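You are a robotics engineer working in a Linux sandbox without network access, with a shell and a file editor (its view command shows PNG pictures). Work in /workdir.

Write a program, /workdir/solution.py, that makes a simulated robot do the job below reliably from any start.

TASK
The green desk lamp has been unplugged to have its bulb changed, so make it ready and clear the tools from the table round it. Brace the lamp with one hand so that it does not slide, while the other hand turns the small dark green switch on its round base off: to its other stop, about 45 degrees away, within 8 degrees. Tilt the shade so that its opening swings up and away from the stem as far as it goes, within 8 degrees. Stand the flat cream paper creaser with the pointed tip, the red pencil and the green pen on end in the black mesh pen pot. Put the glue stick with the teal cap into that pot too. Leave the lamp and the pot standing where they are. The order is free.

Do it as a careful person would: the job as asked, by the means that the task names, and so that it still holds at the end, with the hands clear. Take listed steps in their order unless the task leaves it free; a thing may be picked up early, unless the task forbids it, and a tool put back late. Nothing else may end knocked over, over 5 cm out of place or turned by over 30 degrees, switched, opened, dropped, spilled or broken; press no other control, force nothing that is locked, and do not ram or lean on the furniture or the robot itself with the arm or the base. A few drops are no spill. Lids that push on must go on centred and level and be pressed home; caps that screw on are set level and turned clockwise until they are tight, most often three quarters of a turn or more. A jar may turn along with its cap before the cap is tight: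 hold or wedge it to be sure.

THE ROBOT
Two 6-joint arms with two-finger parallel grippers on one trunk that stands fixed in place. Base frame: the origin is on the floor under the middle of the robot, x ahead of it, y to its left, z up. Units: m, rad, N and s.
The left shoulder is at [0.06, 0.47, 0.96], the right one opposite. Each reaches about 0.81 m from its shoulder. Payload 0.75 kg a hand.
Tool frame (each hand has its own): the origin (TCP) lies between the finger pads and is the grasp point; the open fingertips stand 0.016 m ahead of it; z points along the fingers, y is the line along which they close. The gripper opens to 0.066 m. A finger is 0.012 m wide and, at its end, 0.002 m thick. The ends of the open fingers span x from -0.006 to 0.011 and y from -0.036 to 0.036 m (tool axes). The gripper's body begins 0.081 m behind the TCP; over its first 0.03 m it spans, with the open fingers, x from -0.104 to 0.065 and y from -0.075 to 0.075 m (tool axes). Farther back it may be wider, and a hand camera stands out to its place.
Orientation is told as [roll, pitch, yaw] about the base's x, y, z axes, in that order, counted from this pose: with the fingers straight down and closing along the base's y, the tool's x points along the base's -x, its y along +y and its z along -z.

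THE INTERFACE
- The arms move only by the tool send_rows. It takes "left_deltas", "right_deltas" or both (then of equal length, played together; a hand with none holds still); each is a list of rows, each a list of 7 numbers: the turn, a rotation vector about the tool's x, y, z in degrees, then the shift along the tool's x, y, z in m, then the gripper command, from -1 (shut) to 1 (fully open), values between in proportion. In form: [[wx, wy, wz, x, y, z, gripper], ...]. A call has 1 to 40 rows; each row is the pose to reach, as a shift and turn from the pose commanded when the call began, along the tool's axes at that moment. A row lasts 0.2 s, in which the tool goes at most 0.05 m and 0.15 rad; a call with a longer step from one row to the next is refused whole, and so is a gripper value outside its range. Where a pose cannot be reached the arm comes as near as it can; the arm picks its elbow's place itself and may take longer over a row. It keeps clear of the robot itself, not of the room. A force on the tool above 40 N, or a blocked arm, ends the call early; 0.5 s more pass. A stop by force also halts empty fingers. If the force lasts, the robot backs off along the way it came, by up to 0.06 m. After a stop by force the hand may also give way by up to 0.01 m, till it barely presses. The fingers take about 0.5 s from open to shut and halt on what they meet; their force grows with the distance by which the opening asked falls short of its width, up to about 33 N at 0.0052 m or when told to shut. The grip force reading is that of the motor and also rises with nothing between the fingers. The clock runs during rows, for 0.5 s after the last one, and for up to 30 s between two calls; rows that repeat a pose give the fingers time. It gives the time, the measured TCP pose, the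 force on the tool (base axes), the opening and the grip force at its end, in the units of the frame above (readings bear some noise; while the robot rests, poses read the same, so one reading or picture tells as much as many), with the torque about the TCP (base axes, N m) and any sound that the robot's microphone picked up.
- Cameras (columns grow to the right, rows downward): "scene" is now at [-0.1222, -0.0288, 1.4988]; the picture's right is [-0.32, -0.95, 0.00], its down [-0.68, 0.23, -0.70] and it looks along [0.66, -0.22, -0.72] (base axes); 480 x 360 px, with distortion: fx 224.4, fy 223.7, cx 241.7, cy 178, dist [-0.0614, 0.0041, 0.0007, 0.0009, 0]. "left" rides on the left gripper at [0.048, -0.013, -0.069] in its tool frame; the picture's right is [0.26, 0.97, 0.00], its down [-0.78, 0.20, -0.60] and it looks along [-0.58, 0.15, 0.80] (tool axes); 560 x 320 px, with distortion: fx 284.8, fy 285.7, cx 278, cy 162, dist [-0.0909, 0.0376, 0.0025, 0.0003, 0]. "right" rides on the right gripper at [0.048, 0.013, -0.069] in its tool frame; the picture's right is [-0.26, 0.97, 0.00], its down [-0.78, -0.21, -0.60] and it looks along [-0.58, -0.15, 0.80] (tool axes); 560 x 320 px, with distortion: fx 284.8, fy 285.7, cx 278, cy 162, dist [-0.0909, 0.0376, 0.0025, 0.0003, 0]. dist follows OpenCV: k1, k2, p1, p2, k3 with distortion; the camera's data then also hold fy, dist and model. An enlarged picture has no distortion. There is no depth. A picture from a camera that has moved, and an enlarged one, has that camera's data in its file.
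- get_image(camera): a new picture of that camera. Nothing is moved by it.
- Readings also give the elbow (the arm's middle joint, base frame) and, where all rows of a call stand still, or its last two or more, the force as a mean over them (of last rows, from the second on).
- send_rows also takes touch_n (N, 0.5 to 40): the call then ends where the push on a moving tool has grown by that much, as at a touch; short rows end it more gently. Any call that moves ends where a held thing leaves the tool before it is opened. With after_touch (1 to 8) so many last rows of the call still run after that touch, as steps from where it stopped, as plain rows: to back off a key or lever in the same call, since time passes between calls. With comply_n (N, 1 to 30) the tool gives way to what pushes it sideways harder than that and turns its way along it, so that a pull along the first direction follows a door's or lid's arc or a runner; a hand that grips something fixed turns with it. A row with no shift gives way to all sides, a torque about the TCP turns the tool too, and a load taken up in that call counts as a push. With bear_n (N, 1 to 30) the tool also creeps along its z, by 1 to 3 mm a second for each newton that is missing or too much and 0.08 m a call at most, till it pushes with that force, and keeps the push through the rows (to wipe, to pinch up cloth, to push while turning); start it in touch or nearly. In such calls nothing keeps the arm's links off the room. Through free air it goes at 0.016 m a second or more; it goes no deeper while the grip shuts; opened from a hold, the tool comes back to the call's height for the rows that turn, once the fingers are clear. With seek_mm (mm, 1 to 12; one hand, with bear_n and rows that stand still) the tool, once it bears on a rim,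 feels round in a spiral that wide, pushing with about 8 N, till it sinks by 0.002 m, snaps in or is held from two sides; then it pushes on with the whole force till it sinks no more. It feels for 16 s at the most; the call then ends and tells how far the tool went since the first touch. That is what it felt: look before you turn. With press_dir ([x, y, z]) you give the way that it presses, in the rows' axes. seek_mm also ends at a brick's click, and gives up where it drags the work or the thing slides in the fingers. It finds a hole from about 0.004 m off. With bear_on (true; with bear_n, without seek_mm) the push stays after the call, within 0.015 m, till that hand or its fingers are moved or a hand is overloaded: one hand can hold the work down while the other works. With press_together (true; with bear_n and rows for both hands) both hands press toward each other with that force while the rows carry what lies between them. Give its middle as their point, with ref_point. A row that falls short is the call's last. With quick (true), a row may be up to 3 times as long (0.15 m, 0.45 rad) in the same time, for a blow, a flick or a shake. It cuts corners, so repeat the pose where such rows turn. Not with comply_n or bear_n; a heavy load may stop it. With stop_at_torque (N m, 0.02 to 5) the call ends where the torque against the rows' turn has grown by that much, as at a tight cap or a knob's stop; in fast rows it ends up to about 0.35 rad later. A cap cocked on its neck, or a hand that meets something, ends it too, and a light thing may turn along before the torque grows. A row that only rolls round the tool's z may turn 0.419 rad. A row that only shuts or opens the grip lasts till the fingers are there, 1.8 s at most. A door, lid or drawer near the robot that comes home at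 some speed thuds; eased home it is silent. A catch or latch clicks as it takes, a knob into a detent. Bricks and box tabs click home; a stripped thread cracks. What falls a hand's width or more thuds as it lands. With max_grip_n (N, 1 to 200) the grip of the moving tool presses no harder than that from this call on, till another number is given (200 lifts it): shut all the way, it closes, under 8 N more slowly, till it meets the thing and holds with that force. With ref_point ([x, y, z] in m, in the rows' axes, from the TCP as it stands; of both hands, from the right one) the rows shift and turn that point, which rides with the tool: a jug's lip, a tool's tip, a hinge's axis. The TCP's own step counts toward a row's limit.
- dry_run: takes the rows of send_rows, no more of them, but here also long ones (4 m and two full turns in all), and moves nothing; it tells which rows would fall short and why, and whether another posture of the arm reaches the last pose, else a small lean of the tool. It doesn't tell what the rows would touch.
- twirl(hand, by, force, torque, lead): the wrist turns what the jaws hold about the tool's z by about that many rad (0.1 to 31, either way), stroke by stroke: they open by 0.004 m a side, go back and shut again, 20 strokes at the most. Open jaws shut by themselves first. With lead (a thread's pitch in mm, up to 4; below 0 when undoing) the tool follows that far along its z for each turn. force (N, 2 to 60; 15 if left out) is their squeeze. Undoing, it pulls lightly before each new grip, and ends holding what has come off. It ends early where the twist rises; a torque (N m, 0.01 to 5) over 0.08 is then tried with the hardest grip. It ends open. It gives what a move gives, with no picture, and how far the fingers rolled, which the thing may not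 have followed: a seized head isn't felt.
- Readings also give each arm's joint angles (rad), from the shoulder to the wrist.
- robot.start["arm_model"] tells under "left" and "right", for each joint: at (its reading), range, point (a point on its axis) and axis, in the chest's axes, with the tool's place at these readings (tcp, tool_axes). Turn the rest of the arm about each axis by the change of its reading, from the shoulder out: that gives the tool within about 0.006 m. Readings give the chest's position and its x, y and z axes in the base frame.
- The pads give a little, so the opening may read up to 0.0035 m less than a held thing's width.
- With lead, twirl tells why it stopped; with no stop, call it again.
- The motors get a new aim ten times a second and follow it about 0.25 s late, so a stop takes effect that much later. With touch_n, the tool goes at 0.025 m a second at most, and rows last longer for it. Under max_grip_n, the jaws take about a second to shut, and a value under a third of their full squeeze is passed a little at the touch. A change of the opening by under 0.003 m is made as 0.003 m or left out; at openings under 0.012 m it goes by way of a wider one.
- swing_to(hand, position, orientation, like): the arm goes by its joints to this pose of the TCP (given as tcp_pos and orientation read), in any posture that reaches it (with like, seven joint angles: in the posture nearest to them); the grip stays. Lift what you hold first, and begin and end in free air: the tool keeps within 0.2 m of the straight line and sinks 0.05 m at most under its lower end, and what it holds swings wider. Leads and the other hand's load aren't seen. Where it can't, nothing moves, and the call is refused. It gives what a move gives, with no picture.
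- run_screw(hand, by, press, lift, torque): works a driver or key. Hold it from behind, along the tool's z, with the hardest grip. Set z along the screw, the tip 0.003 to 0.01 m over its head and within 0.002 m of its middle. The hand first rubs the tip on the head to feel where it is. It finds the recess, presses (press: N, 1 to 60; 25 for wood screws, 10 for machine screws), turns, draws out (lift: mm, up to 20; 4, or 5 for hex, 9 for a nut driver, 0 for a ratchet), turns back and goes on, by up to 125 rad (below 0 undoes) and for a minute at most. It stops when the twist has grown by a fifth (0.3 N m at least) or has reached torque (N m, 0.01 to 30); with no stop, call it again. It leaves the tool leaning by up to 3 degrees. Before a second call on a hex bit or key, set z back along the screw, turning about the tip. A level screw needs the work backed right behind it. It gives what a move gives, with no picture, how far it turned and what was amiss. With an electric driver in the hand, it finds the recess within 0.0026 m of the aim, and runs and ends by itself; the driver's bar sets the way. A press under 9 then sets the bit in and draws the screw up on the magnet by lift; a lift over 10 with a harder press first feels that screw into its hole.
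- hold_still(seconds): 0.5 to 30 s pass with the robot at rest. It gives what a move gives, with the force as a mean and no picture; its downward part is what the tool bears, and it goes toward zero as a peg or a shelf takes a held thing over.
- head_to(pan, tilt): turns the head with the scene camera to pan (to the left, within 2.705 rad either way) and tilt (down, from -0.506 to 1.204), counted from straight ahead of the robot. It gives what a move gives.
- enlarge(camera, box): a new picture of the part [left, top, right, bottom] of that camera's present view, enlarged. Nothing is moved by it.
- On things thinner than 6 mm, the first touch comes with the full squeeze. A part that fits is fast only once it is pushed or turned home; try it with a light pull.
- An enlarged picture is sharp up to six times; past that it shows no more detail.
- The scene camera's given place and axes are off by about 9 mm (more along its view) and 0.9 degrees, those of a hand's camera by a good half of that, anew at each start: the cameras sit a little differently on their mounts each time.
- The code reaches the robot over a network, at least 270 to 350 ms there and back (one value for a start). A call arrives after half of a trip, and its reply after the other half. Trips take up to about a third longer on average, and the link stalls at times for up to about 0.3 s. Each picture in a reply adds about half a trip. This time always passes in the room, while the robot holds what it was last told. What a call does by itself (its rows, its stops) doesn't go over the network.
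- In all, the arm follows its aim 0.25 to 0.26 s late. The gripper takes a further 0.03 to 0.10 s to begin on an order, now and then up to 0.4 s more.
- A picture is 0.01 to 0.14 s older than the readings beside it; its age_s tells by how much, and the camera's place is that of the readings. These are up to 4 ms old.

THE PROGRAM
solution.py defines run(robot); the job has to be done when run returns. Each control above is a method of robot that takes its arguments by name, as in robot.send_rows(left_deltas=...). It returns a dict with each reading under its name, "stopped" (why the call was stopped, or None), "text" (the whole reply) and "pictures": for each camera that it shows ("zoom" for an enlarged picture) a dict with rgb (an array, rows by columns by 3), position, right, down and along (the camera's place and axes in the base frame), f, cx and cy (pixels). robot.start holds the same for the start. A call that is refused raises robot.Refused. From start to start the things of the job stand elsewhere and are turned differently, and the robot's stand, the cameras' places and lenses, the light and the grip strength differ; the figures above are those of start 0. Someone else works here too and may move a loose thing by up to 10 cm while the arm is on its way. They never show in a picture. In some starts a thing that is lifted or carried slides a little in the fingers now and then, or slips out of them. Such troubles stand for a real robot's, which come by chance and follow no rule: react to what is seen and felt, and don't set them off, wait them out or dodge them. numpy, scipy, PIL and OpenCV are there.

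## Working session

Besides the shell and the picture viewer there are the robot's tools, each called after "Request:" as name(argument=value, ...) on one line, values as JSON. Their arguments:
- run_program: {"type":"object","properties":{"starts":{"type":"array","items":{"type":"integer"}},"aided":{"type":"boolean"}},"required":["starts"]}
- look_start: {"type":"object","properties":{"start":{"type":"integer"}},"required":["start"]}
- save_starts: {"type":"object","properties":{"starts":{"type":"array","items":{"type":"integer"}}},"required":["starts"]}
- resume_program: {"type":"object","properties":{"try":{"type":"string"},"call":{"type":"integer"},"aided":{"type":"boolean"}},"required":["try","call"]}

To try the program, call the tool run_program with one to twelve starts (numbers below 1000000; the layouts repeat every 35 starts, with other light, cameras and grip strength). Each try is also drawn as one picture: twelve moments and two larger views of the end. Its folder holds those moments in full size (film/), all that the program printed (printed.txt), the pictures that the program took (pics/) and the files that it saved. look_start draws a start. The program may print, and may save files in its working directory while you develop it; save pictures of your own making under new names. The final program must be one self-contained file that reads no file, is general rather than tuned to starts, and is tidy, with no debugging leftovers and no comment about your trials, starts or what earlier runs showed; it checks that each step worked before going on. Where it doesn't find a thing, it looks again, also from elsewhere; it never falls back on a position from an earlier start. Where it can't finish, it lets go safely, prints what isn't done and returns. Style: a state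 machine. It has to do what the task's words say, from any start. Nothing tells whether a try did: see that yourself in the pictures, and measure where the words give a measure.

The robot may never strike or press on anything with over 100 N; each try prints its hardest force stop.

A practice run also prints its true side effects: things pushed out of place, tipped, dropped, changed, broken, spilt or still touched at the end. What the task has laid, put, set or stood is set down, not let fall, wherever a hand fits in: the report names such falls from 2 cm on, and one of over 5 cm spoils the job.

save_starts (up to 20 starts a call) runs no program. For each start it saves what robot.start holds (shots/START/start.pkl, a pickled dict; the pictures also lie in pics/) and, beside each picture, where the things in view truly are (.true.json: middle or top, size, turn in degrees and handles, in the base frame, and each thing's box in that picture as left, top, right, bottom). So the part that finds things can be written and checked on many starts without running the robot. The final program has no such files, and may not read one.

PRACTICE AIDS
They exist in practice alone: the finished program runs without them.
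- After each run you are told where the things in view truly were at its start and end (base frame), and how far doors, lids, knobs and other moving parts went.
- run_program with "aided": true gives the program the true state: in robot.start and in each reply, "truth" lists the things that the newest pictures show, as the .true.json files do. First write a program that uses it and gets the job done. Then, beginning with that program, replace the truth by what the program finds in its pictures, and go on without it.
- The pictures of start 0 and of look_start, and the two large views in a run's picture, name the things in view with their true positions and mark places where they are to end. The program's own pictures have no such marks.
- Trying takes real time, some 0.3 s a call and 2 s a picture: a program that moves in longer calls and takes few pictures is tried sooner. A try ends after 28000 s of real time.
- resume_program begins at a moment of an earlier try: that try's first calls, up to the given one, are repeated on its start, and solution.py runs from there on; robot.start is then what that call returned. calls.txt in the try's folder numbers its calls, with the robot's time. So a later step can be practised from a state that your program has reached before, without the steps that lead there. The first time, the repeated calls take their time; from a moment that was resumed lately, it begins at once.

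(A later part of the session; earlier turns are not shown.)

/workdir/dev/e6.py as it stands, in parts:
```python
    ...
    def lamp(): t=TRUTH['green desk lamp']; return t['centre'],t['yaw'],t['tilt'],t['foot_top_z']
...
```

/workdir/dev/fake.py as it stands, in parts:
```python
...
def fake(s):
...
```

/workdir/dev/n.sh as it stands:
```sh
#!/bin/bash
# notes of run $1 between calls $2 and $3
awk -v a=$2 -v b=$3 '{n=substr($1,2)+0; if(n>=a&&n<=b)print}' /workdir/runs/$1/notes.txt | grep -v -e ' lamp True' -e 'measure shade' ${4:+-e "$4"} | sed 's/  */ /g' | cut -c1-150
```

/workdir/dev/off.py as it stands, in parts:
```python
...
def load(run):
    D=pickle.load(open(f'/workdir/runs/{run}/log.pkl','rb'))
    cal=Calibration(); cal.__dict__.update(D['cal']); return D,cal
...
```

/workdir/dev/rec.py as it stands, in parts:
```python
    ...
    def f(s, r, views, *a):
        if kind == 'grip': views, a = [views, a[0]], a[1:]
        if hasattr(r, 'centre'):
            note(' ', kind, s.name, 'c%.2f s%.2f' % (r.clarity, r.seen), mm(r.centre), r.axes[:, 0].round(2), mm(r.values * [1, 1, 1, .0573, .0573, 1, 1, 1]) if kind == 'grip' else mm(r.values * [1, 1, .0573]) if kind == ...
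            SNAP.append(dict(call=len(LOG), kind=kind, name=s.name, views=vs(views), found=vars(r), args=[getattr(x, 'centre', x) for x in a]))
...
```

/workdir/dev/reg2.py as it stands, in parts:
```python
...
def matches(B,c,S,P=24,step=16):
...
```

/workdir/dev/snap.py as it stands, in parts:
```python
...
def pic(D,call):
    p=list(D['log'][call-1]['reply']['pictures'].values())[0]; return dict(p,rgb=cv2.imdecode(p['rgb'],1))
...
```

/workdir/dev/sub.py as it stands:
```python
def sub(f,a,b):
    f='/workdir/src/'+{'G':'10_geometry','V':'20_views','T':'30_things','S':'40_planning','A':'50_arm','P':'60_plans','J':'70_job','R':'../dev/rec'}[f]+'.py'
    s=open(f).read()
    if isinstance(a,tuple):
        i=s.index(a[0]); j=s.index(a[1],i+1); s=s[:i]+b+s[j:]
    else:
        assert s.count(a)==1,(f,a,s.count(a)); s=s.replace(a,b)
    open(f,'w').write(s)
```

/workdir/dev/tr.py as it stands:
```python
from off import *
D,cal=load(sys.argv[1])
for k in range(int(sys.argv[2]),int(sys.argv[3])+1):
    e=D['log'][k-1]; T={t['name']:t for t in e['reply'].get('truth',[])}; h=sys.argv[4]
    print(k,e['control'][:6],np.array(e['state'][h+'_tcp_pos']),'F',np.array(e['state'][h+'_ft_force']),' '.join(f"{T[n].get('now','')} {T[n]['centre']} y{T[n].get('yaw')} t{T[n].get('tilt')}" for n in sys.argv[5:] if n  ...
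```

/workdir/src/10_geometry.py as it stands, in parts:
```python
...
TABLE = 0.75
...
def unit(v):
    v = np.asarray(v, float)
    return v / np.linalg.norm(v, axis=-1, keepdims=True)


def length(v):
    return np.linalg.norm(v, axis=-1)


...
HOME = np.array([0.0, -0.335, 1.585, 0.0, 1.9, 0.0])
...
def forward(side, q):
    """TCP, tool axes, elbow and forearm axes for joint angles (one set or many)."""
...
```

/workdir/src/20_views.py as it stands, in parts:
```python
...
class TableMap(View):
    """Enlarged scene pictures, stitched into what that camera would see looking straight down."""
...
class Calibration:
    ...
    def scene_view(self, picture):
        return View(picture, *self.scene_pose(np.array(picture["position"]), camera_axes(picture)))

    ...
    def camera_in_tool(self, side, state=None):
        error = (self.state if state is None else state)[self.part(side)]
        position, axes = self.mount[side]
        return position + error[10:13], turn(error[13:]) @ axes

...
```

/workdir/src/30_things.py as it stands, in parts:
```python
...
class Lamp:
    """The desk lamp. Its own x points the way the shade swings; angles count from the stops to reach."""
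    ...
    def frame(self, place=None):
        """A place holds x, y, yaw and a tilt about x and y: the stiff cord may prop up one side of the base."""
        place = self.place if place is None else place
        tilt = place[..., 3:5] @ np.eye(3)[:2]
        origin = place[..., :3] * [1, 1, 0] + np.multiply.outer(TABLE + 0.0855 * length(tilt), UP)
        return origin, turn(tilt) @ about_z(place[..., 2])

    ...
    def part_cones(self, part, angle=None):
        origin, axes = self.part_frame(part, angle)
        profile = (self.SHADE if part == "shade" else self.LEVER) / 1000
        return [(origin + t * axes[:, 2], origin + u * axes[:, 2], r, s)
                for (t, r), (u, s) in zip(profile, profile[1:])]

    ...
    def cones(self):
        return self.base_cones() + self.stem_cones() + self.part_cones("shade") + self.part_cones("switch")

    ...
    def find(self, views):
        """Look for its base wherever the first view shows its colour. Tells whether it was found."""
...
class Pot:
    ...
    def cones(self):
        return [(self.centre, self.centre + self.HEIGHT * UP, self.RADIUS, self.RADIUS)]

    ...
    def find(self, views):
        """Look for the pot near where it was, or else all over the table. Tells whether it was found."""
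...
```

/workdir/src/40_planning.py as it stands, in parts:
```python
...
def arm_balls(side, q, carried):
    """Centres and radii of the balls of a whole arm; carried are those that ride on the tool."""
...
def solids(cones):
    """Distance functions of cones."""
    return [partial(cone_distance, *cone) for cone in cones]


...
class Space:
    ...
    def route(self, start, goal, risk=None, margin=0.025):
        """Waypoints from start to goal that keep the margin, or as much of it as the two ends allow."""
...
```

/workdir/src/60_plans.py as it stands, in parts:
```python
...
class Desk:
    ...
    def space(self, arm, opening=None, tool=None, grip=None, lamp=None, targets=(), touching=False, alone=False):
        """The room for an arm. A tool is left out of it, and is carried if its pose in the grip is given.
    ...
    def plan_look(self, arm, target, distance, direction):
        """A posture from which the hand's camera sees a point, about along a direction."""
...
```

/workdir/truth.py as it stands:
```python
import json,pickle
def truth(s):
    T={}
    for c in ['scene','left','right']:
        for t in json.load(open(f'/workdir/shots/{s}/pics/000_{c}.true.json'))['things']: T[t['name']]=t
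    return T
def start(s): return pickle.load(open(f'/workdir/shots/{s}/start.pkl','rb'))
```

```bash
cd /workdir/dev && cat > c4.py <<'E'
from snap import *
import os
runs=[]
for r in sorted(os.listdir('/workdir/runs')):
    if not os.path.exists(f'/workdir/runs/{r}/log.pkl') or int(r[:3])<14: continue
    D,cal=load(r)
    zs=[k+1 for k,e in enumerate(D['log']) if e['control']=='enlarge']
    ds=[s for s in D['desk'] if s['state']=='choose']
    if not ds or ds[0]['call']>70: continue
    c0=ds[0]; fin=D['log'][c0['call']-1]['cal'][0]
    first=next(e['cal'][0] for e in D['log'] if np.abs(e['cal'][0][:6]).max()>1e-4)
    runs.append((r,cal,fin,first-fin,-fin,[pic(D,c) for c in zs[8:11]],D['overview'],np.r_[c0['lamp'][0],0,0][:5]))
    del D
pickle.dump(runs,open('c4.pkl','wb'))
E
python3 c4.py; cat > c5.py <<'E'
from snap import *
runs=pickle.load(open('c4.pkl','rb'))
part=int(sys.argv[1]); mode=sys.argv[2]
rng=np.random.default_rng(part)
tip=lambda L:L.part_cones('shade')[-1][1]
res=[]
for r,cal,fin,d1,d0,zs,ov,place in runs[part::2]:
    F=Lamp(); F.place=place; row=[]
    for k in range(3):
        o=runs[rng.integers(len(runs))]
        cal.state=fin+rng.choice([-1,1])*(o[3] if mode=='1' else o[4])
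        T=TableMap([cal.scene_view(z) for z in zs[:2]])
        e=[]
        for views in ([T,cal.scene_view(ov)],[T,cal.scene_view(zs[2])]):
            L=Lamp(); ok=L.find(views); e.append(int(length(tip(L)-tip(F))*1000))
        row.append(e)
    res+=row; print(r,row,flush=True)
print(np.percentile(res,[50,90,97,100],axis=0))
E
(python3 c5.py 0 1 > /tmp/o0 &  python3 c5.py 1 1 > /tmp/o1; wait); cat /tmp/o0 /tmp/o1
```

```text
014_start10 [[11, 9], [6, 4], [5, 4]]
014_start14 [[13, 16], [18, 19], [13, 16]]
014_start17 [[6, 7], [3, 4], [13, 13]]
014_start20 [[4, 5], [5, 4], [8, 8]]
015_start19 [[8, 7], [2, 4], [8, 9]]
015_start24 [[50, 52], [48, 56], [60, 59]]
015_start8 [[12, 16], [5, 6], [11, 12]]
016_start22 [[5, 4], [5, 7], [7, 15]]
016_start24 [[5, 2], [13, 14], [4, 6]]
016_start28 [[1, 2], [18, 16], [5, 7]]
016_start31 [[10, 11], [3, 4], [5, 6]]
016_start33 [[6, 8], [17, 16], [22, 22]]
017_start15 [[14, 12], [7, 6], [9, 7]]
017_start27 [[14, 13], [7, 4], [1, 3]]
017_start32 [[5, 3], [3, 2], [8, 10]]
019_start106 [[6, 7], [2, 3], [5, 4]]
019_start112 [[11, 9], [18, 19], [11, 9]]
[[ 7.  7.]
 [18. 19.]
 [49. 54.]
 [60. 59.]]
014_start12 [[9, 10], [12, 14], [5, 4]]
014_start16 [[16, 17], [6, 7], [1, 1]]
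014_start18 [[5, 5], [5, 5], [9, 13]]
015_start13 [[10, 13], [9, 11], [15, 16]]
015_start21 [[2, 0], [19, 16], [13, 13]]
015_start34 [[11, 12], [3, 4], [19, 20]]
015_start9 [[3, 8], [2, 3], [6, 6]]
016_start23 [[9, 7], [5, 5], [13, 13]]
016_start25 [[5, 5], [14, 13], [5, 3]]
016_start29 [[5, 3], [9, 6], [4, 3]]
016_start32 [[8, 7], [4, 4], [12, 11]]
017_start11 [[3, 4], [2, 2], [7, 8]]
017_start26 [[20, 23], [8, 20], [5, 3]]
017_start31 [[13, 16], [3, 3], [6, 6]]
019_start105 [[3, 2], [2, 3], [4, 5]]
019_start111 [[4, 6], [8, 5], [2, 1]]
[[ 6.   6. ]
 [14.3 16. ]
 [19.  20. ]
 [20.  23. ]]
```

```bash
cd /workdir/dev && cat fake.py p1.py | head -70
```

```text
from off import *
import truth as TR
def fake(s):
    T=TR.truth(s); robot=SimpleNamespace(start=TR.start(s)); rig=Rig(robot); rig.state=dict(rig.state)
    for h in SIDES: rig.state[h+'_joint angles']=list(np.insert(HOME,2,0))
    rig.table=TableMap([rig.calibration.scene_view(robot.start['pictures']['scene'])])
    d=Desk(rig); d.table=rig.table; L=T["green desk lamp"]; d.lamp.place=np.r_[L["centre"][:2],np.radians(L["yaw"]-90),0,0]
    d.pot.centre=at_height(T['pen pot']['centre'],TABLE); d.clutter=SimpleNamespace(distance=lambda p:np.ones(p.shape[:-1]))
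    for t in d.tools:
        tt=T.get(t.name.replace('paper creaser','bone folder'))
        if tt is None: continue
        c,a=t.resting(np.array([[*tt['centre'][:2],np.radians(tt['yaw'])]]),t.stands); t.put('table',c[0],a[0])
    d.footholds=np.array([e for c in d.lamp.cones()+d.pot.cones()+d.tool_cones('table') for e in c[:2] if e[2]<TABLE+.015])
    return d,T
def att(R): 
    z=R[:,2]; return f"az{np.degrees(bearing(z)):.0f} t{np.degrees(np.arccos(np.clip(-z[2],-1,1))):.0f}"
from fake import *
for s in map(int,sys.argv[1:]):
    d,T=fake(s); d.tools[0].place=None; msg=f"{s} {d.lamp.place[:2]} yaw{T['green desk lamp']['yaw']:.0f}"
    for part in('switch','shade'):
        t=time.time()
        try: p=d.plan_braced_push(part); msg+=f" | {p.push.arm.name[0]} {p.push.merit:.1f} {att(p.push.axes)} br {p.brace.merit:.1f} {att(p.brace.axes)} tot {p.merit:.1f}"
        except Trouble as e: msg+=' | NONE'
        msg+=f' t{time.time()-t:.0f}'; d.lamp.angles[part]=0
    print(msg,flush=True)
```

```bash
cd /workdir/dev && python3 - <<'E'
from sub import sub
sub('P','0.025 if all(self.rig.calibration.matches.values()) else 0.07','0.03 if all(self.rig.calibration.matches.values()) else 0.1')
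E
cat > p4.py <<'E'
from fake import *
for s in range(int(sys.argv[1]),35,2):
    d,T=fake(s); d.clutter=None; d.pot.centre=np.zeros(3)
    for t in d.tools: t.place=None
    x,y,_=d.lamp.frame()[0]; msg=f"{s} {d.lamp.place[:2]}"
    for near in (0,1):
        d.rig.calibration.matches={1:near,-1:near}
        for arm in d.arms:
            side=arm.side; q=HOME
            aims = [((x, y + 0.07 * side), (-0.1, -0.8 * side)), ((x - 0.07, y + 0.05 * side), (0.7, -0.2 * side))]
            msg+=' |'
            for target, slant in aims if near else [((0.36, 0.32 * side), (0.15, 0))]:
                try:
                    p=d.plan_look(arm,np.array((*target,TABLE)),0.3,(*slant,-1)); sp=d.space(arm); path=sp.route(q,p.q[0]); q=p.q[0]
                    qq=np.concatenate([np.linspace(a,b,30) for a,b in zip(path,path[1:])]); c,r=arm_balls(side,qq,sp.carried)
                    gap=min((f(c)-r).min() for f in solids(d.lamp.cones()))
                    tcp,ax=forward(side,q)[:2]; ray=ax@d.rig.calibration.camera_in_tool(side)[1]@unit([0,-.2,1])
                    msg+=f" off{np.degrees(np.arccos(ray@unit((*slant,-1)))):.0f} g{gap*1000:.0f} n{len(path)}"
                except Trouble as e: msg+=' NONE'
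    print(msg,flush=True)
E
(python3 p4.py 0 > /tmp/o0 & python3 p4.py 1 > /tmp/o1; wait); cat /tmp/o0 /tmp/o1 | sort -n
```

```text
0 [ 0.53 -0.03] | off2 g204 n2 | off2 g161 n2 | off22 g39 n2 off21 g39 n4 | off18 g87 n2 off15 g61 n4
1 [ 0.469 -0.044] | off2 g202 n2 | off2 g158 n2 | off18 g70 n2 off15 g53 n4 | off18 g116 n2 off31 g45 n3
2 [ 0.58 -0.03] | off2 g222 n2 | off2 g177 n2 | off20 g106 n2 off16 g52 n3 | off18 g86 n2 off15 g64 n4
3 [ 0.506 -0.047] | off2 g226 n2 | off2 g141 n2 | off22 g69 n2 off31 g60 n4 | off18 g63 n2 off19 g44 n4
4 [ 0.547 -0.035] | off2 g218 n2 | off2 g208 n2 | off18 g61 n2 off17 g60 n4 | off18 g125 n2 off16 g58 n3
5 [ 0.59  -0.047] | off2 g240 n2 | off2 g164 n2 | off20 g118 n2 off17 g63 n4 | off18 g62 n2 off22 g47 n3
6 [ 0.544 -0.055] | off2 g234 n2 | off2 g185 n2 | off18 g59 n2 off17 g57 n5 | off18 g120 n2 off16 g46 n3
7 [0.58 0.02] | off2 g191 n2 | off2 g212 n2 | off18 g111 n2 off21 g41 n4 | off20 g78 n2 off17 g66 n3
8 [0.531 0.005] | off2 g178 n2 | off2 g212 n2 | off18 g67 n2 off15 g57 n4 | off21 g59 n2 off31 g51 n3
9 [ 0.53 -0.03] | off2 g204 n2 | off2 g162 n2 | off21 g39 n2 off17 g39 n3 | off18 g86 n2 off15 g65 n4
10 [ 0.519 -0.068] | off2 g231 n2 | off2 g138 n2 | off18 g87 n2 off17 g63 n4 | off18 g109 n2 off22 g37 n3
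11 [ 0.463 -0.016] | off2 g172 n2 | off2 g185 n2 | off18 g64 n2 off15 g58 n5 | off22 g63 n2 off16 g34 n4
12 [ 0.519 -0.074] | off2 g235 n2 | off2 g123 n2 | off18 g116 n2 off30 g66 n4 | off18 g76 n2 off19 g60 n3
13 [0.48 0.02] | off2 g162 n2 | off2 g189 n2 | off18 g110 n2 off22 g38 n4 | off18 g85 n2 off15 g63 n5
14 [ 0.464 -0.076] | off2 g229 n2 | off3 g107 n2 | off22 g66 n2 off31 g60 n4 | off18 g66 n2 off15 g34 n5
15 [ 0.412 -0.003] | off2 g154 n2 | off2 g191 n2 | off18 g66 n2 off15 g43 n4 | off17 g45 n2 off17 g43 n3
16 [0.455 0.092] | off4 g142 n3 | off2 g234 n2 | off18 g69 n2 off15 g55 n6 | off18 g115 n2 off17 g56 n4
17 [ 0.474 -0.016] | off2 g178 n2 | off2 g198 n2 | off18 g59 n2 off15 g55 n5 | off18 g121 n2 off16 g51 n4
18 [0.48 0.02] | off2 g163 n2 | off2 g189 n2 | off22 g38 n2 off22 g38 n3 | off18 g86 n2 off15 g64 n5
19 [ 0.503 -0.061] | off2 g230 n2 | off7 g151 n2 | off21 g45 n2 off31 g37 n4 | off18 g80 n2 off15 g55 n6
20 [ 0.48 -0.03] | off2 g203 n2 | off2 g145 n2 | off21 g39 n2 off22 g37 n3 | off18 g87 n2 off15 g66 n6
21 [ 0.532 -0.057] | off2 g219 n2 | off2 g179 n2 | off18 g76 n2 off30 g44 n3 | off18 g117 n2 off16 g56 n3
22 [ 0.489 -0.015] | off2 g177 n2 | off2 g203 n2 | off18 g73 n2 off22 g55 n4 | off22 g70 n2 off16 g57 n4
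23 [ 0.491 -0.1  ] | off2 g238 n2 | off2 g128 n2 | off18 g67 n2 off17 g53 n5 | off18 g118 n2 off31 g50 n3
24 [ 0.573 -0.056] | off2 g239 n2 | off2 g191 n2 | off20 g58 n2 off17 g56 n4 | off18 g120 n2 off16 g47 n3
25 [ 0.53  -0.063] | off2 g232 n2 | off2 g136 n2 | off18 g109 n2 off17 g47 n4 | off18 g86 n2 off15 g54 n4
26 [ 0.567 -0.13 ] | off2 g258 n2 | off2 g99 n2 | off20 g115 n2 off21 g87 n3 | off18 g73 n2 off19 g62 n3
27 [ 0.534 -0.059] | off2 g222 n2 | off2 g139 n2 | off18 g110 n2 off17 g40 n4 | off18 g88 n2 off15 g56 n4
28 [ 0.53 -0.03] | off2 g205 n2 | off2 g162 n2 | off22 g38 n2 off17 g38 n3 | off18 g85 n2 off15 g65 n4
29 [ 0.53 -0.03] | off2 g204 n2 | off2 g161 n2 | off22 g38 n2 off21 g38 n4 | off18 g86 n2 off15 g65 n4
30 [ 0.468 -0.084] | off2 g232 n2 | off2 g148 n2 | off18 g59 n2 off17 g57 n4 | off17 g45 n2 off16 g45 n3
31 [ 0.425 -0.015] | off2 g162 n2 | off2 g179 n2 | off18 g68 n2 off15 g47 n5 | off18 g124 n2 off16 g33 n3
32 [ 0.48 -0.03] | off2 g203 n2 | off2 g145 n2 | off22 g39 n2 off22 g38 n3 | off18 g87 n2 off15 g66 n6
33 [ 0.51  -0.012] | off2 g183 n2 | off2 g212 n2 | off18 g69 n2 off22 g53 n4 | off18 g120 n2 off16 g54 n4
34 [ 0.58 -0.03] | off2 g222 n2 | off2 g178 n2 | off20 g105 n2 off17 g51 n3 | off18 g86 n2 off15 g64 n4
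```

```bash
cd /workdir/dev && python3 - <<'E'
from sub import sub
sub('P','0.03 if all(self.rig.calibration.matches.values()) else 0.1','0.04 if all(self.rig.calibration.matches.values()) else 0.1')
E
(python3 p4.py 0 > /tmp/o0 & python3 p4.py 1 > /tmp/o1; wait); cat /tmp/o0 /tmp/o1 | sort -n | cut -d'|' -f4- | paste - - 
```

```text
 off18 g111 n2 off17 g54 n5 | off18 g87 n2 off15 g56 n4	 off18 g70 n2 off15 g69 n5 | off18 g116 n2 off22 g55 n3
 off20 g106 n2 off16 g52 n3 | off18 g86 n2 off15 g58 n4	 off22 g69 n2 off31 g65 n3 | off20 g66 n2 off19 g63 n5
 off20 g62 n2 off17 g54 n4 | off18 g125 n2 off16 g59 n3	 off20 g118 n2 off17 g96 n3 | off20 g64 n2 off22 g55 n5
 off18 g59 n2 off17 g59 n5 | off18 g120 n2 off19 g44 n3	 off18 g111 n2 off15 g51 n4 | off20 g78 n2 off17 g57 n5
 off18 g67 n2 off15 g67 n5 | off21 g59 n2 off22 g45 n3	 off18 g110 n2 off17 g53 n5 | off18 g86 n2 off15 g71 n5
 off18 g87 n2 off17 g53 n5 | off18 g109 n2 off15 g71 n3	 off18 g66 n2 off15 g52 n5 | off22 g63 n2 off30 g56 n4
 off18 g116 n2 off30 g66 n4 | off18 g76 n2 off19 g61 n3	 off18 g110 n2 off15 g70 n3 | off18 g85 n2 off15 g57 n5
 off22 g66 n2 off22 g64 n3 | off18 g66 n2 off19 g55 n4	 off18 g66 n2 off19 g59 n4 | off18 g113 n2 off16 g57 n3
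 off18 g69 n2 off15 g65 n6 | off18 g115 n2 off17 g58 n5	 off18 g59 n2 off15 g55 n5 | off18 g121 n2 off19 g47 n3
 off18 g110 n2 off15 g69 n3 | off18 g86 n2 off15 g57 n5	 off21 g45 n2 off22 g45 n3 | off18 g80 n2 off15 g55 n5
 off18 g110 n2 off15 g53 n4 | off18 g87 n2 off15 g66 n5	 off18 g76 n2 off21 g49 n3 | off18 g117 n2 off16 g56 n4
 off18 g73 n2 off22 g63 n4 | off22 g70 n2 off16 g57 n3	 off18 g67 n2 off17 g67 n6 | off18 g118 n2 off22 g47 n4
 off18 g59 n2 off17 g59 n5 | off18 g120 n2 off19 g44 n3	 off18 g109 n2 off17 g54 n5 | off18 g86 n2 off15 g69 n5
 off20 g115 n2 off21 g87 n3 | off18 g73 n2 off19 g61 n4	 off18 g110 n2 off17 g51 n5 | off18 g88 n2 off15 g53 n4
 off18 g110 n2 off17 g53 n5 | off18 g85 n2 off15 g71 n5	 off18 g110 n2 off17 g53 n5 | off18 g86 n2 off15 g72 n5
 off18 g59 n2 off17 g59 n5 | off18 g123 n2 off16 g53 n3	 off18 g68 n2 off15 g66 n5 | off18 g124 n2 off30 g51 n3
 off18 g112 n2 off15 g53 n4 | off18 g87 n2 off15 g66 n5	 off18 g69 n2 off22 g61 n4 | off18 g120 n2 off16 g58 n3
 off20 g105 n2 off17 g51 n3 | off18 g86 n2 off15 g58 n4	
```

```bash
cd /workdir/dev && for r in 019_start106 019_start111 019_start112; do echo $r; cat ../runs/$r/printed.txt; done; python3 tr.py 019_start112 40 175 left 'green desk lamp' | awk '{k=$(NF-1)$(NF-2)$(NF-3); if(k!=p)print $1,$2,$(NF-4),$(NF-3),$(NF-2),$(NF-1),$NF; p=k}' | head -40
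```

```text
019_start106
The job is done.
019_start111
Setback in take: the fingers missed the pen.
The job is done.
019_start112
The job is done.
40 enlarg [0.58, 0.02, 0.939] y-90.0 t0
134 send_r [0.579, 0.019, 0.939] y-90.0 t0
142 send_r [0.579, 0.017, 0.939] y-84.0 t0
148 send_r [0.579, 0.016, 0.939] y-84.0 t0
```

```bash
cd /workdir && cat src/*.py dev/rec.py > solution.py && python3 -c "import ast;ast.parse(open('solution.py').read())" && awk 'length>120' src/*.py
```

```text
(no output)
```

Request:
run_program(starts=[140,114,115,116,117,118,119,120,121], aided=true)

```text
start 140: the program ran to its end; ended at 703 s after 234 calls; force stops 0; side effects: none; picture: runs/020_start140/film.png
truly, at the start (base frame, m): green desk lamp middle [0.53, -0.03, 0.939], turned -90.0 degrees; lamp switch middle [0.512, 0.039, 0.79], turned to 45.0 degrees (shut 0.0, open 45.0); lamp shade middle [0.492, -0.05, 1.063], turned to 0.1 degrees (shut -35.0, open 20.0); bone folder middle [0.522, -0.172, 0.752], turned 163.0 degrees; pen pot middle [0.44, 0.14, 0.799], turned 108.0 degrees; pencil middle [0.321, 0.111, 0.754], turned 112.0 degrees; pen middle [0.353, -0.069, 0.755], turned 175.0 degrees; glue stick middle [0.411, -0.014, 0.798], turned 170.0 degrees
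truly, at the end (base frame, m): green desk lamp middle [0.53, -0.032, 0.939], turned -91.0 degrees; lamp switch middle [0.506, 0.043, 0.782], turned to -0.0 degrees (shut 0.0, open 45.0); lamp shade middle [0.463, -0.05, 1.094], turned to -34.1 degrees (shut -35.0, open 20.0); bone folder middle [0.423, 0.138, 0.829], turned -49.0 degrees; pen pot middle [0.44, 0.14, 0.799], turned 108.0 degrees; pencil middle [0.431, 0.164, 0.83], turned 164.0 degrees; pen middle [0.446, 0.137, 0.814], turned -68.0 degrees; glue stick middle [0.464, 0.138, 0.802], turned -110.0 degrees
truly, parts that move: lamp switch turns from 0 (shut) to 45 (open) degrees: 45 at the start, 0 to 45 on the way, -0 at the end; lamp shade turns from -35 (shut) to 20 (open) degrees: 0.1 at the start, -35 to 0.8 on the way, -34.1 at the end
The job is done.

start 114: the program ran to its end; ended at 809 s after 280 calls; force stops 0; side effects: none; picture: runs/020_start114/film.png
truly, at the start (base frame, m): green desk lamp middle [0.53, -0.03, 0.939], turned -90.0 degrees; lamp shade middle [0.492, -0.05, 1.063], turned to 0.1 degrees (shut -35.0, open 20.0); bone folder middle [0.463, -0.255, 0.752], turned -133.0 degrees; pen pot middle [0.478, 0.254, 0.799], turned 21.0 degrees; pencil middle [0.335, 0.082, 0.754], turned -117.0 degrees; pen middle [0.327, -0.051, 0.755], turned 32.0 degrees; glue stick middle [0.438, -0.155, 0.798], turned 20.0 degrees
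truly, at the end (base frame, m): green desk lamp middle [0.53, -0.031, 0.939], turned -91.0 degrees; lamp switch middle [0.505, 0.044, 0.782], turned to -0.0 degrees (shut 0.0, open 45.0); lamp shade middle [0.464, -0.049, 1.094], turned to -33.6 degrees (shut -35.0, open 20.0); bone folder middle [0.48, 0.238, 0.829], turned 146.0 degrees; pen pot middle [0.478, 0.254, 0.799], turned 21.0 degrees; pencil middle [0.458, 0.269, 0.83], turned -165.0 degrees; pen middle [0.484, 0.252, 0.814], turned -56.0 degrees; glue stick middle [0.499, 0.262, 0.802], turned 159.0 degrees
truly, parts that move: lamp shade turns from -35 (shut) to 20 (open) degrees: 0.1 at the start, -34.6 to 0.6 on the way, -33.6 at the end; lamp switch turns from 0 (shut) to 45 (open) degrees: 45 at the start, 0 to 45 on the way, -0 at the end
Setback in reach: the paper creaser is not where it was.
The job is done.

start 115: the program ran to its end; ended at 853 s after 287 calls; force stops 0; side effects: none; picture: runs/020_start115/film.png
truly, at the start (base frame, m): green desk lamp middle [0.519, -0.068, 0.939], turned -147.0 degrees; lamp shade middle [0.482, -0.047, 1.063], turned to 0.1 degrees (shut -35.0, open 20.0); bone folder middle [0.485, -0.297, 0.752], turned 115.0 degrees; pen pot middle [0.433, 0.238, 0.799], turned -80.0 degrees; pencil middle [0.378, 0.149, 0.754], turned -170.0 degrees; pen middle [0.351, 0.006, 0.755], turned 103.0 degrees; glue stick middle [0.399, -0.253, 0.798], turned -19.0 degrees
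truly, at the end (base frame, m): green desk lamp middle [0.516, -0.069, 0.939], turned -148.0 degrees; lamp shade middle [0.464, -0.023, 1.095], turned to -34.7 degrees (shut -35.0, open 20.0); bone folder middle [0.441, 0.253, 0.826], turned -147.0 degrees; pen pot middle [0.433, 0.238, 0.799], turned -80.0 degrees; pencil middle [0.463, 0.245, 0.837], turned 85.0 degrees; pen middle [0.448, 0.234, 0.814], turned -75.0 degrees; glue stick middle [0.434, 0.22, 0.802], turned -136.0 degrees
truly, parts that move: lamp shade turns from -35 (shut) to 20 (open) degrees: 0.1 at the start, -35 to 0.7 on the way, -34.7 at the end; lamp switch turns from 0 (shut) to 45 (open) degrees: 45 at the start, 0 to 45 on the way, -0 at the end; glue gun switch slides from 0 (shut) to 7 (open) mm: 0 at the start, 0 to 0 on the way, 0 at the end; glue gun trigger slides from 0 (shut) to 12 (open) mm: -0 at the start, -0 to -0 on the way, -0 at the end
The job is done.

start 116: the program ran to its end; ended at 749 s after 257 calls; force stops 0; side effects: none; picture: runs/020_start116/film.png
truly, at the start (base frame, m): green desk lamp middle [0.463, -0.016, 0.939], turned 175.0 degrees; lamp shade middle [0.447, 0.023, 1.063], turned to 0.1 degrees (shut -35.0, open 20.0); bone folder middle [0.373, -0.237, 0.752], turned 31.0 degrees; pen pot middle [0.412, 0.349, 0.799], turned -161.0 degrees; pencil middle [0.341, 0.234, 0.754], turned 179.0 degrees; pen middle [0.264, 0.135, 0.755], turned 112.0 degrees; glue stick middle [0.25, -0.076, 0.798], turned 72.0 degrees
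truly, at the end (base frame, m): green desk lamp middle [0.465, -0.015, 0.939], turned 174.0 degrees; lamp switch middle [0.542, 0.004, 0.782], turned to -0.0 degrees (shut 0.0, open 45.0); lamp shade middle [0.452, 0.054, 1.095], turned to -34.7 degrees (shut -35.0, open 20.0); bone folder middle [0.415, 0.323, 0.834], turned 90.0 degrees; pen pot middle [0.412, 0.349, 0.799], turned -161.0 degrees; pencil middle [0.431, 0.326, 0.837], turned -109.0 degrees; pen middle [0.417, 0.351, 0.812], turned -179.0 degrees; glue stick middle [0.413, 0.369, 0.802], turned -130.0 degrees
truly, parts that move: lamp shade turns from -35 (shut) to 20 (open) degrees: 0.1 at the start, -35 to 0.7 on the way, -34.7 at the end; lamp switch turns from 0 (shut) to 45 (open) degrees: 45 at the start, 0 to 45 on the way, -0 at the end; glue gun switch slides from 0 (shut) to 7 (open) mm: 0 at the start, 0 to 0 on the way, 0 at the end
The job is done.

start 117: the program ran to its end; ended at 764 s after 260 calls; force stops 0; side effects: none; picture: runs/020_start117/film.png
truly, at the start (base frame, m): green desk lamp middle [0.519, -0.074, 0.939], turned 21.0 degrees; lamp switch middle [0.461, -0.115, 0.79], turned to 45.0 degrees (shut 0.0, open 45.0); lamp shade middle [0.551, -0.102, 1.063], turned to 0.1 degrees (shut -35.0, open 20.0); bone folder middle [0.409, -0.267, 0.752], turned -167.0 degrees; pen pot middle [0.458, 0.282, 0.799], turned -4.0 degrees; pencil middle [0.342, 0.288, 0.754], turned 65.0 degrees; pen middle [0.308, -0.135, 0.755], turned 96.0 degrees; glue stick middle [0.374, -0.114, 0.798], turned 35.0 degrees
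truly, at the end (base frame, m): green desk lamp middle [0.517, -0.074, 0.939], turned 22.0 degrees; lamp switch middle [0.457, -0.126, 0.782], turned to -0.0 degrees (shut 0.0, open 45.0); lamp shade middle [0.56, -0.129, 1.095], turned to -34.7 degrees (shut -35.0, open 20.0); bone folder middle [0.471, 0.282, 0.827], turned 164.0 degrees; pen pot middle [0.458, 0.282, 0.799], turned -4.0 degrees; pencil middle [0.478, 0.258, 0.839], turned 96.0 degrees; pen middle [0.468, 0.278, 0.814], turned -84.0 degrees; glue stick middle [0.452, 0.263, 0.803], turned 58.0 degrees
truly, parts that move: lamp switch turns from 0 (shut) to 45 (open) degrees: 45 at the start, 0 to 45 on the way, -0 at the end; lamp shade turns from -35 (shut) to 20 (open) degrees: 0.1 at the start, -35 to 0.7 on the way, -34.7 at the end
Setback in reach: the pen is not where it was.
The job is done.

start 118: the program ran to its end; ended at 819 s after 275 calls; force stops 0; side effects: none; picture: runs/020_start118/film.png
truly, at the start (base frame, m): green desk lamp middle [0.48, 0.02, 0.939], turned -90.0 degrees; lamp shade middle [0.442, 0.0, 1.063], turned to 0.1 degrees (shut -35.0, open 20.0); bone folder middle [0.403, -0.203, 0.752], turned -108.0 degrees; pen pot middle [0.362, 0.314, 0.799], turned 88.0 degrees; pencil middle [0.382, 0.198, 0.754], turned 0.0 degrees; pen middle [0.301, 0.02, 0.755], turned 147.0 degrees; glue stick middle [0.314, -0.113, 0.798], turned -148.0 degrees
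truly, at the end (base frame, m): green desk lamp middle [0.479, 0.017, 0.939], turned -91.0 degrees; lamp shade middle [0.412, 0.0, 1.095], turned to -34.6 degrees (shut -35.0, open 20.0); bone folder middle [0.351, 0.308, 0.827], turned 53.0 degrees; pen pot middle [0.362, 0.314, 0.799], turned 88.0 degrees; pencil middle [0.333, 0.306, 0.838], turned 56.0 degrees; pen middle [0.355, 0.302, 0.814], turned -75.0 degrees; glue stick middle [0.374, 0.3, 0.802], turned 147.0 degrees
truly, parts that move: lamp shade turns from -35 (shut) to 20 (open) degrees: 0.1 at the start, -35 to 0.7 on the way, -34.6 at the end; lamp switch turns from 0 (shut) to 45 (open) degrees: 45 at the start, 0 to 45 on the way, -0 at the end
Setback in reach: the paper creaser is not where it was.
The job is done.

start 119: the program ran to its end; ended at 746 s after 254 calls; force stops 0; side effects: none; picture: runs/020_start119/film.png
truly, at the start (base frame, m): green desk lamp middle [0.464, -0.076, 0.939], turned 6.0 degrees; lamp shade middle [0.488, -0.112, 1.063], turned to 0.1 degrees (shut -35.0, open 20.0); bone folder middle [0.49, -0.281, 0.752], turned 104.0 degrees; pen pot middle [0.286, 0.188, 0.799], turned -155.0 degrees; pencil middle [0.294, 0.338, 0.754], turned -46.0 degrees; pen middle [0.295, -0.031, 0.755], turned -64.0 degrees; glue stick middle [0.325, -0.273, 0.798], turned -144.0 degrees
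truly, at the end (base frame, m): green desk lamp middle [0.465, -0.074, 0.939], turned 8.0 degrees; lamp switch middle [0.395, -0.11, 0.782], turned to -0.0 degrees (shut 0.0, open 45.0); lamp shade middle [0.493, -0.138, 1.095], turned to -34.8 degrees (shut -35.0, open 20.0); bone folder middle [0.291, 0.162, 0.834], turned 122.0 degrees; pen pot middle [0.286, 0.188, 0.799], turned -155.0 degrees; pencil middle [0.31, 0.175, 0.835], turned 91.0 degrees; pen middle [0.282, 0.184, 0.813], turned 7.0 degrees; glue stick middle [0.269, 0.2, 0.802], turned -105.0 degrees
truly, parts that move: lamp shade turns from -35 (shut) to 20 (open) degrees: 0.1 at the start, -35 to 0.8 on the way, -34.8 at the end; lamp switch turns from 0 (shut) to 45 (open) degrees: 45 at the start, 0 to 45 on the way, -0 at the end
The job is done.

start 120: the program ran to its end; ended at 783 s after 280 calls; force stops 1, the hardest at 40 N; side effects: none; picture: runs/020_start120/film.png
truly, at the start (base frame, m): green desk lamp middle [0.412, -0.003, 0.941], turned 105.0 degrees; lamp switch middle [0.444, -0.066, 0.791], turned to 45.0 degrees (shut 0.0, open 45.0); lamp shade middle [0.444, 0.026, 1.062], turned to 1.9 degrees (shut -35.0, open 20.0); bone folder middle [0.376, -0.281, 0.752], turned 20.0 degrees; pen pot middle [0.395, 0.288, 0.799], turned -170.0 degrees; pencil middle [0.327, 0.385, 0.754], turned -11.0 degrees; pen middle [0.25, 0.035, 0.755], turned -101.0 degrees; glue stick middle [0.252, -0.078, 0.798], turned -43.0 degrees
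truly, at the end (base frame, m): green desk lamp middle [0.41, 0.003, 0.941], turned 103.0 degrees; lamp switch middle [0.448, -0.065, 0.783], turned to -0.0 degrees (shut 0.0, open 45.0); lamp shade middle [0.475, 0.038, 1.096], turned to -34.7 degrees (shut -35.0, open 20.0); bone folder middle [0.404, 0.29, 0.838], turned -106.0 degrees; pen pot middle [0.395, 0.288, 0.799], turned -170.0 degrees; pencil middle [0.374, 0.287, 0.828], turned 50.0 degrees; pen middle [0.381, 0.281, 0.814], turned 92.0 degrees; glue stick middle [0.398, 0.273, 0.802], turned -111.0 degrees
truly, parts that move: lamp switch turns from 0 (shut) to 45 (open) degrees: 45 at the start, 0 to 45 on the way, -0 at the end; lamp shade turns from -35 (shut) to 20 (open) degrees: 1.9 at the start, -35 to 2.4 on the way, -34.7 at the end
Setback in take: the left arm was stopped: stopped in row 1 (left hand): the force on the tool passed its limit at 40 N (the readings are from after the stop); the commanded pose is now the measured one.
The job is done.

start 121: the program ran to its end; ended at 237 s after 89 calls; force stops 0; side effects: none; picture: runs/020_start121/film.png
truly, at the start (base frame, m): green desk lamp middle [0.455, 0.092, 0.939], turned -171.0 degrees; lamp switch middle [0.52, 0.121, 0.79], turned to 45.0 degrees (shut 0.0, open 45.0); lamp shade middle [0.429, 0.126, 1.063], turned to 0.1 degrees (shut -35.0, open 20.0); bone folder middle [0.509, -0.215, 0.752], turned 170.0 degrees; pen pot middle [0.501, 0.351, 0.799], turned 5.0 degrees; pencil middle [0.314, 0.272, 0.754], turned 87.0 degrees; pen middle [0.312, 0.068, 0.755], turned -68.0 degrees; glue stick middle [0.389, -0.114, 0.798], turned 57.0 degrees
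truly, at the end (base frame, m): green desk lamp middle [0.455, 0.092, 0.939], turned -171.0 degrees; lamp shade middle [0.429, 0.126, 1.063], turned to 0.1 degrees (shut -35.0, open 20.0); bone folder middle [0.509, -0.215, 0.752], turned 170.0 degrees; pen pot middle [0.501, 0.351, 0.799], turned 5.0 degrees; pencil middle [0.314, 0.272, 0.754], turned 87.0 degrees; pen middle [0.312, 0.068, 0.755], turned -68.0 degrees; glue stick middle [0.341, -0.044, 0.798], turned 83.0 degrees
truly, parts that move: lamp switch turns from 0 (shut) to 45 (open) degrees: 45 at the start, 45 to 45 on the way, 45 at the end; lamp shade turns from -35 (shut) to 20 (open) degrees: 0.1 at the start, 0.1 to 0.1 on the way, 0.1 at the end
Setback in take: send_rows was refused: row 1 steps farther than a row can; nothing moved.
Setback in review: send_rows was refused: row 1 steps farther than a row can; nothing moved.
Setback in review: send_rows was refused: row 1 steps farther than a row can; nothing moved.
Setback in review: send_rows was refused: row 1 steps farther than a row can; nothing moved.
Setback in review: send_rows was refused: row 1 steps farther than a row can; nothing moved.
Setback in review: send_rows was refused: row 1 steps farther than a row can; nothing moved.
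Setback in give_up: send_rows was refused: row 1 steps farther than a row can; nothing moved.
Not done: the glue stick is not in the pot; the switch is not at its stop; the shade is not at its stop; the pen is not in the pot; the paper creaser is not in the pot; the pencil is not in the pot.
```

```bash
cd /workdir/dev && ./n.sh 020_start121 50 100 | cut -c1-200; cat > d1.py <<'E'
from snap import *
D,cal=load(sys.argv[1])
for k in range(int(sys.argv[2]),int(sys.argv[3])+1):
    e=D['log'][k-1]; h=sys.argv[4]
    kw=e['kw']; rows=kw.get(h+'_deltas')
    print(k,e['control'],np.array(e['state'][h+'_tcp_pos']),np.array(e['state'][h+'_joint angles']),np.array(e['state'][h+'_ft_force']),len(rows) if rows else '', np.array(rows[-1]) if rows else '', e['reply'].get('stopped'))
    if len(sys.argv)>5 and rows: print('   ',e['reply'].get('text','')[:int(sys.argv[5])])
E
tail -25 ../runs/020_start121/calls.txt
```

```text
#50 r [392,-116,851] miss [1,1,-2] F16 n2
#51 r [391,-118,852] miss [0,-1,0] F5 n2
#52 r [392,-116,843] miss [0,1,0] F1 n9
#53 r open 0.00 0.02
#53 lift [0,-20,5]
#54 r [393,-135,846] miss [0,1,-2] F9 n9
#55 r [392,-135,899] miss [0,1,-1] F3 n9
#56 look -1 True [0,0,0]
#57 grip glue stick c0.72 s1.45 [388,-138,857] [0.02 0. 1. ] [2,1,1,1,0,-3,2,-3] T[389,-132,855] y58 t0
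#57 == put_down glue stick t181 cpu53 mb329
#58 r [341,-46,902] miss [1,0,-1] F11 n5
#59 look -1 True [0,0,0]
#60 grip glue stick c0.68 s1.39 [340,-49,857] [ 0.02 -0. 1. ] [0,0,0,0,-1,-2,0,-2] T[340,-45,856] y83 t0
#61 r [340,-47,859] miss [-1,-1,1] F7 n9
#62 r [340,-48,856] miss [-1,-1,-2] F7 n2
#63 r [340,-46,856] miss [0,1,-1] F9 n2
#64 r [342,-44,843] miss [1,2,1] F8 n9
#65 r open 0.04 0.04
#65 == review glue stick t201 cpu56 mb329
#66 l [203,358,1323] miss [-98,-112,165] F11 n2
#67 r [341,-45,897] miss [-1,0,1] F10 n9
#68 r [302,-470,1160] miss [1,0,2] F12 n2
#71 pot True [509,346,750] [0.327 1. ] T[501,351,799] y5 t0
#72 table glue stick c0.93 s1.00 [343,-49,798] [ 0. -0. 1.] T[341,-44,798] y83 t0
#72 table pen c0.86 s1.00 [316,65,755] [ 0.35 -0.94 0. ] T[312,68,755] y-68 t0
#72 table paper creaser c0.95 s1.00 [510,-223,752] [-0.98 0.18 0. ] T[509,-215,752] y170 t0
#72 table pencil c0.98 s1.00 [319,270,754] [0.06 1. 0. ] T[314,272,754] y87 t0
#72 == choose glue stick t212 cpu59 mb329
#72 == reach glue stick t212 cpu59 mb329
#72 grasp l az-64 t15 3.49 [13,0,43]
#73 l open 0.05 0.05
#75 l [227,354,1290] miss [-110,391,393] F11 n3
#76 look 1 False [0,0,0]
#77 near glue stick c0.68 s1.47 [337,-48,798] [ 0. -0. 1.] [-6,1,0] T[341,-44,798] y83 t0
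#77 == take glue stick t222 cpu60 mb329
#77 !! send_rows was refused: row 1 steps farther than a row can; nothing moved
#77 == recover glue stick t222 cpu60 mb330
#78 == review glue stick t226 cpu60 mb330
#78 !! send_rows was refused: row 1 steps farther than a row can; nothing moved
#78 == recover glue stick t226 cpu60 mb330
#79 == review glue stick t229 cpu60 mb330
#79 !! send_rows was refused: row 1 steps farther than a row can; nothing moved
#79 == recover glue stick t229 cpu60 mb330
#80 == review glue stick t231 cpu60 mb330
#80 !! send_rows was refused: row 1 steps farther than a row can; nothing moved
#80 == recover glue stick t231 cpu60 mb330
#81 == review glue stick t233 cpu60 mb330
#81 !! send_rows was refused: row 1 steps farther than a row can; nothing moved
#81 == recover glue stick t233 cpu60 mb330
#82 == review glue stick t236 cpu60 mb330
#82 !! send_rows was refused: row 1 steps farther than a row can; nothing moved
#82 == give_up glue stick t236 cpu60 mb330
#82 !! send_rows was refused: row 1 steps farther than a row can; nothing moved
#82 == report glue stick t236 cpu60 mb330
58 187.8 s send_rows
59 188.3 s get_image
60 189.3 s enlarge
61 192.9 s send_rows
62 194.8 s send_rows
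63 196.6 s send_rows
64 199.1 s send_rows
65 200.9 s send_rows
66 202.3 s send_rows
67 205.1 s send_rows
68 211.6 s send_rows
69 211.9 s enlarge
70 212.5 s enlarge
71 213.3 s enlarge
72 214.9 s enlarge
73 218.9 s send_rows
74 220.2 s send_rows
75 222.5 s send_rows
76 222.9 s get_image
77 223.6 s enlarge
78 226.5 s hold_still
79 228.8 s hold_still
80 231.0 s hold_still
81 233.3 s hold_still
82 235.6 s hold_still
```

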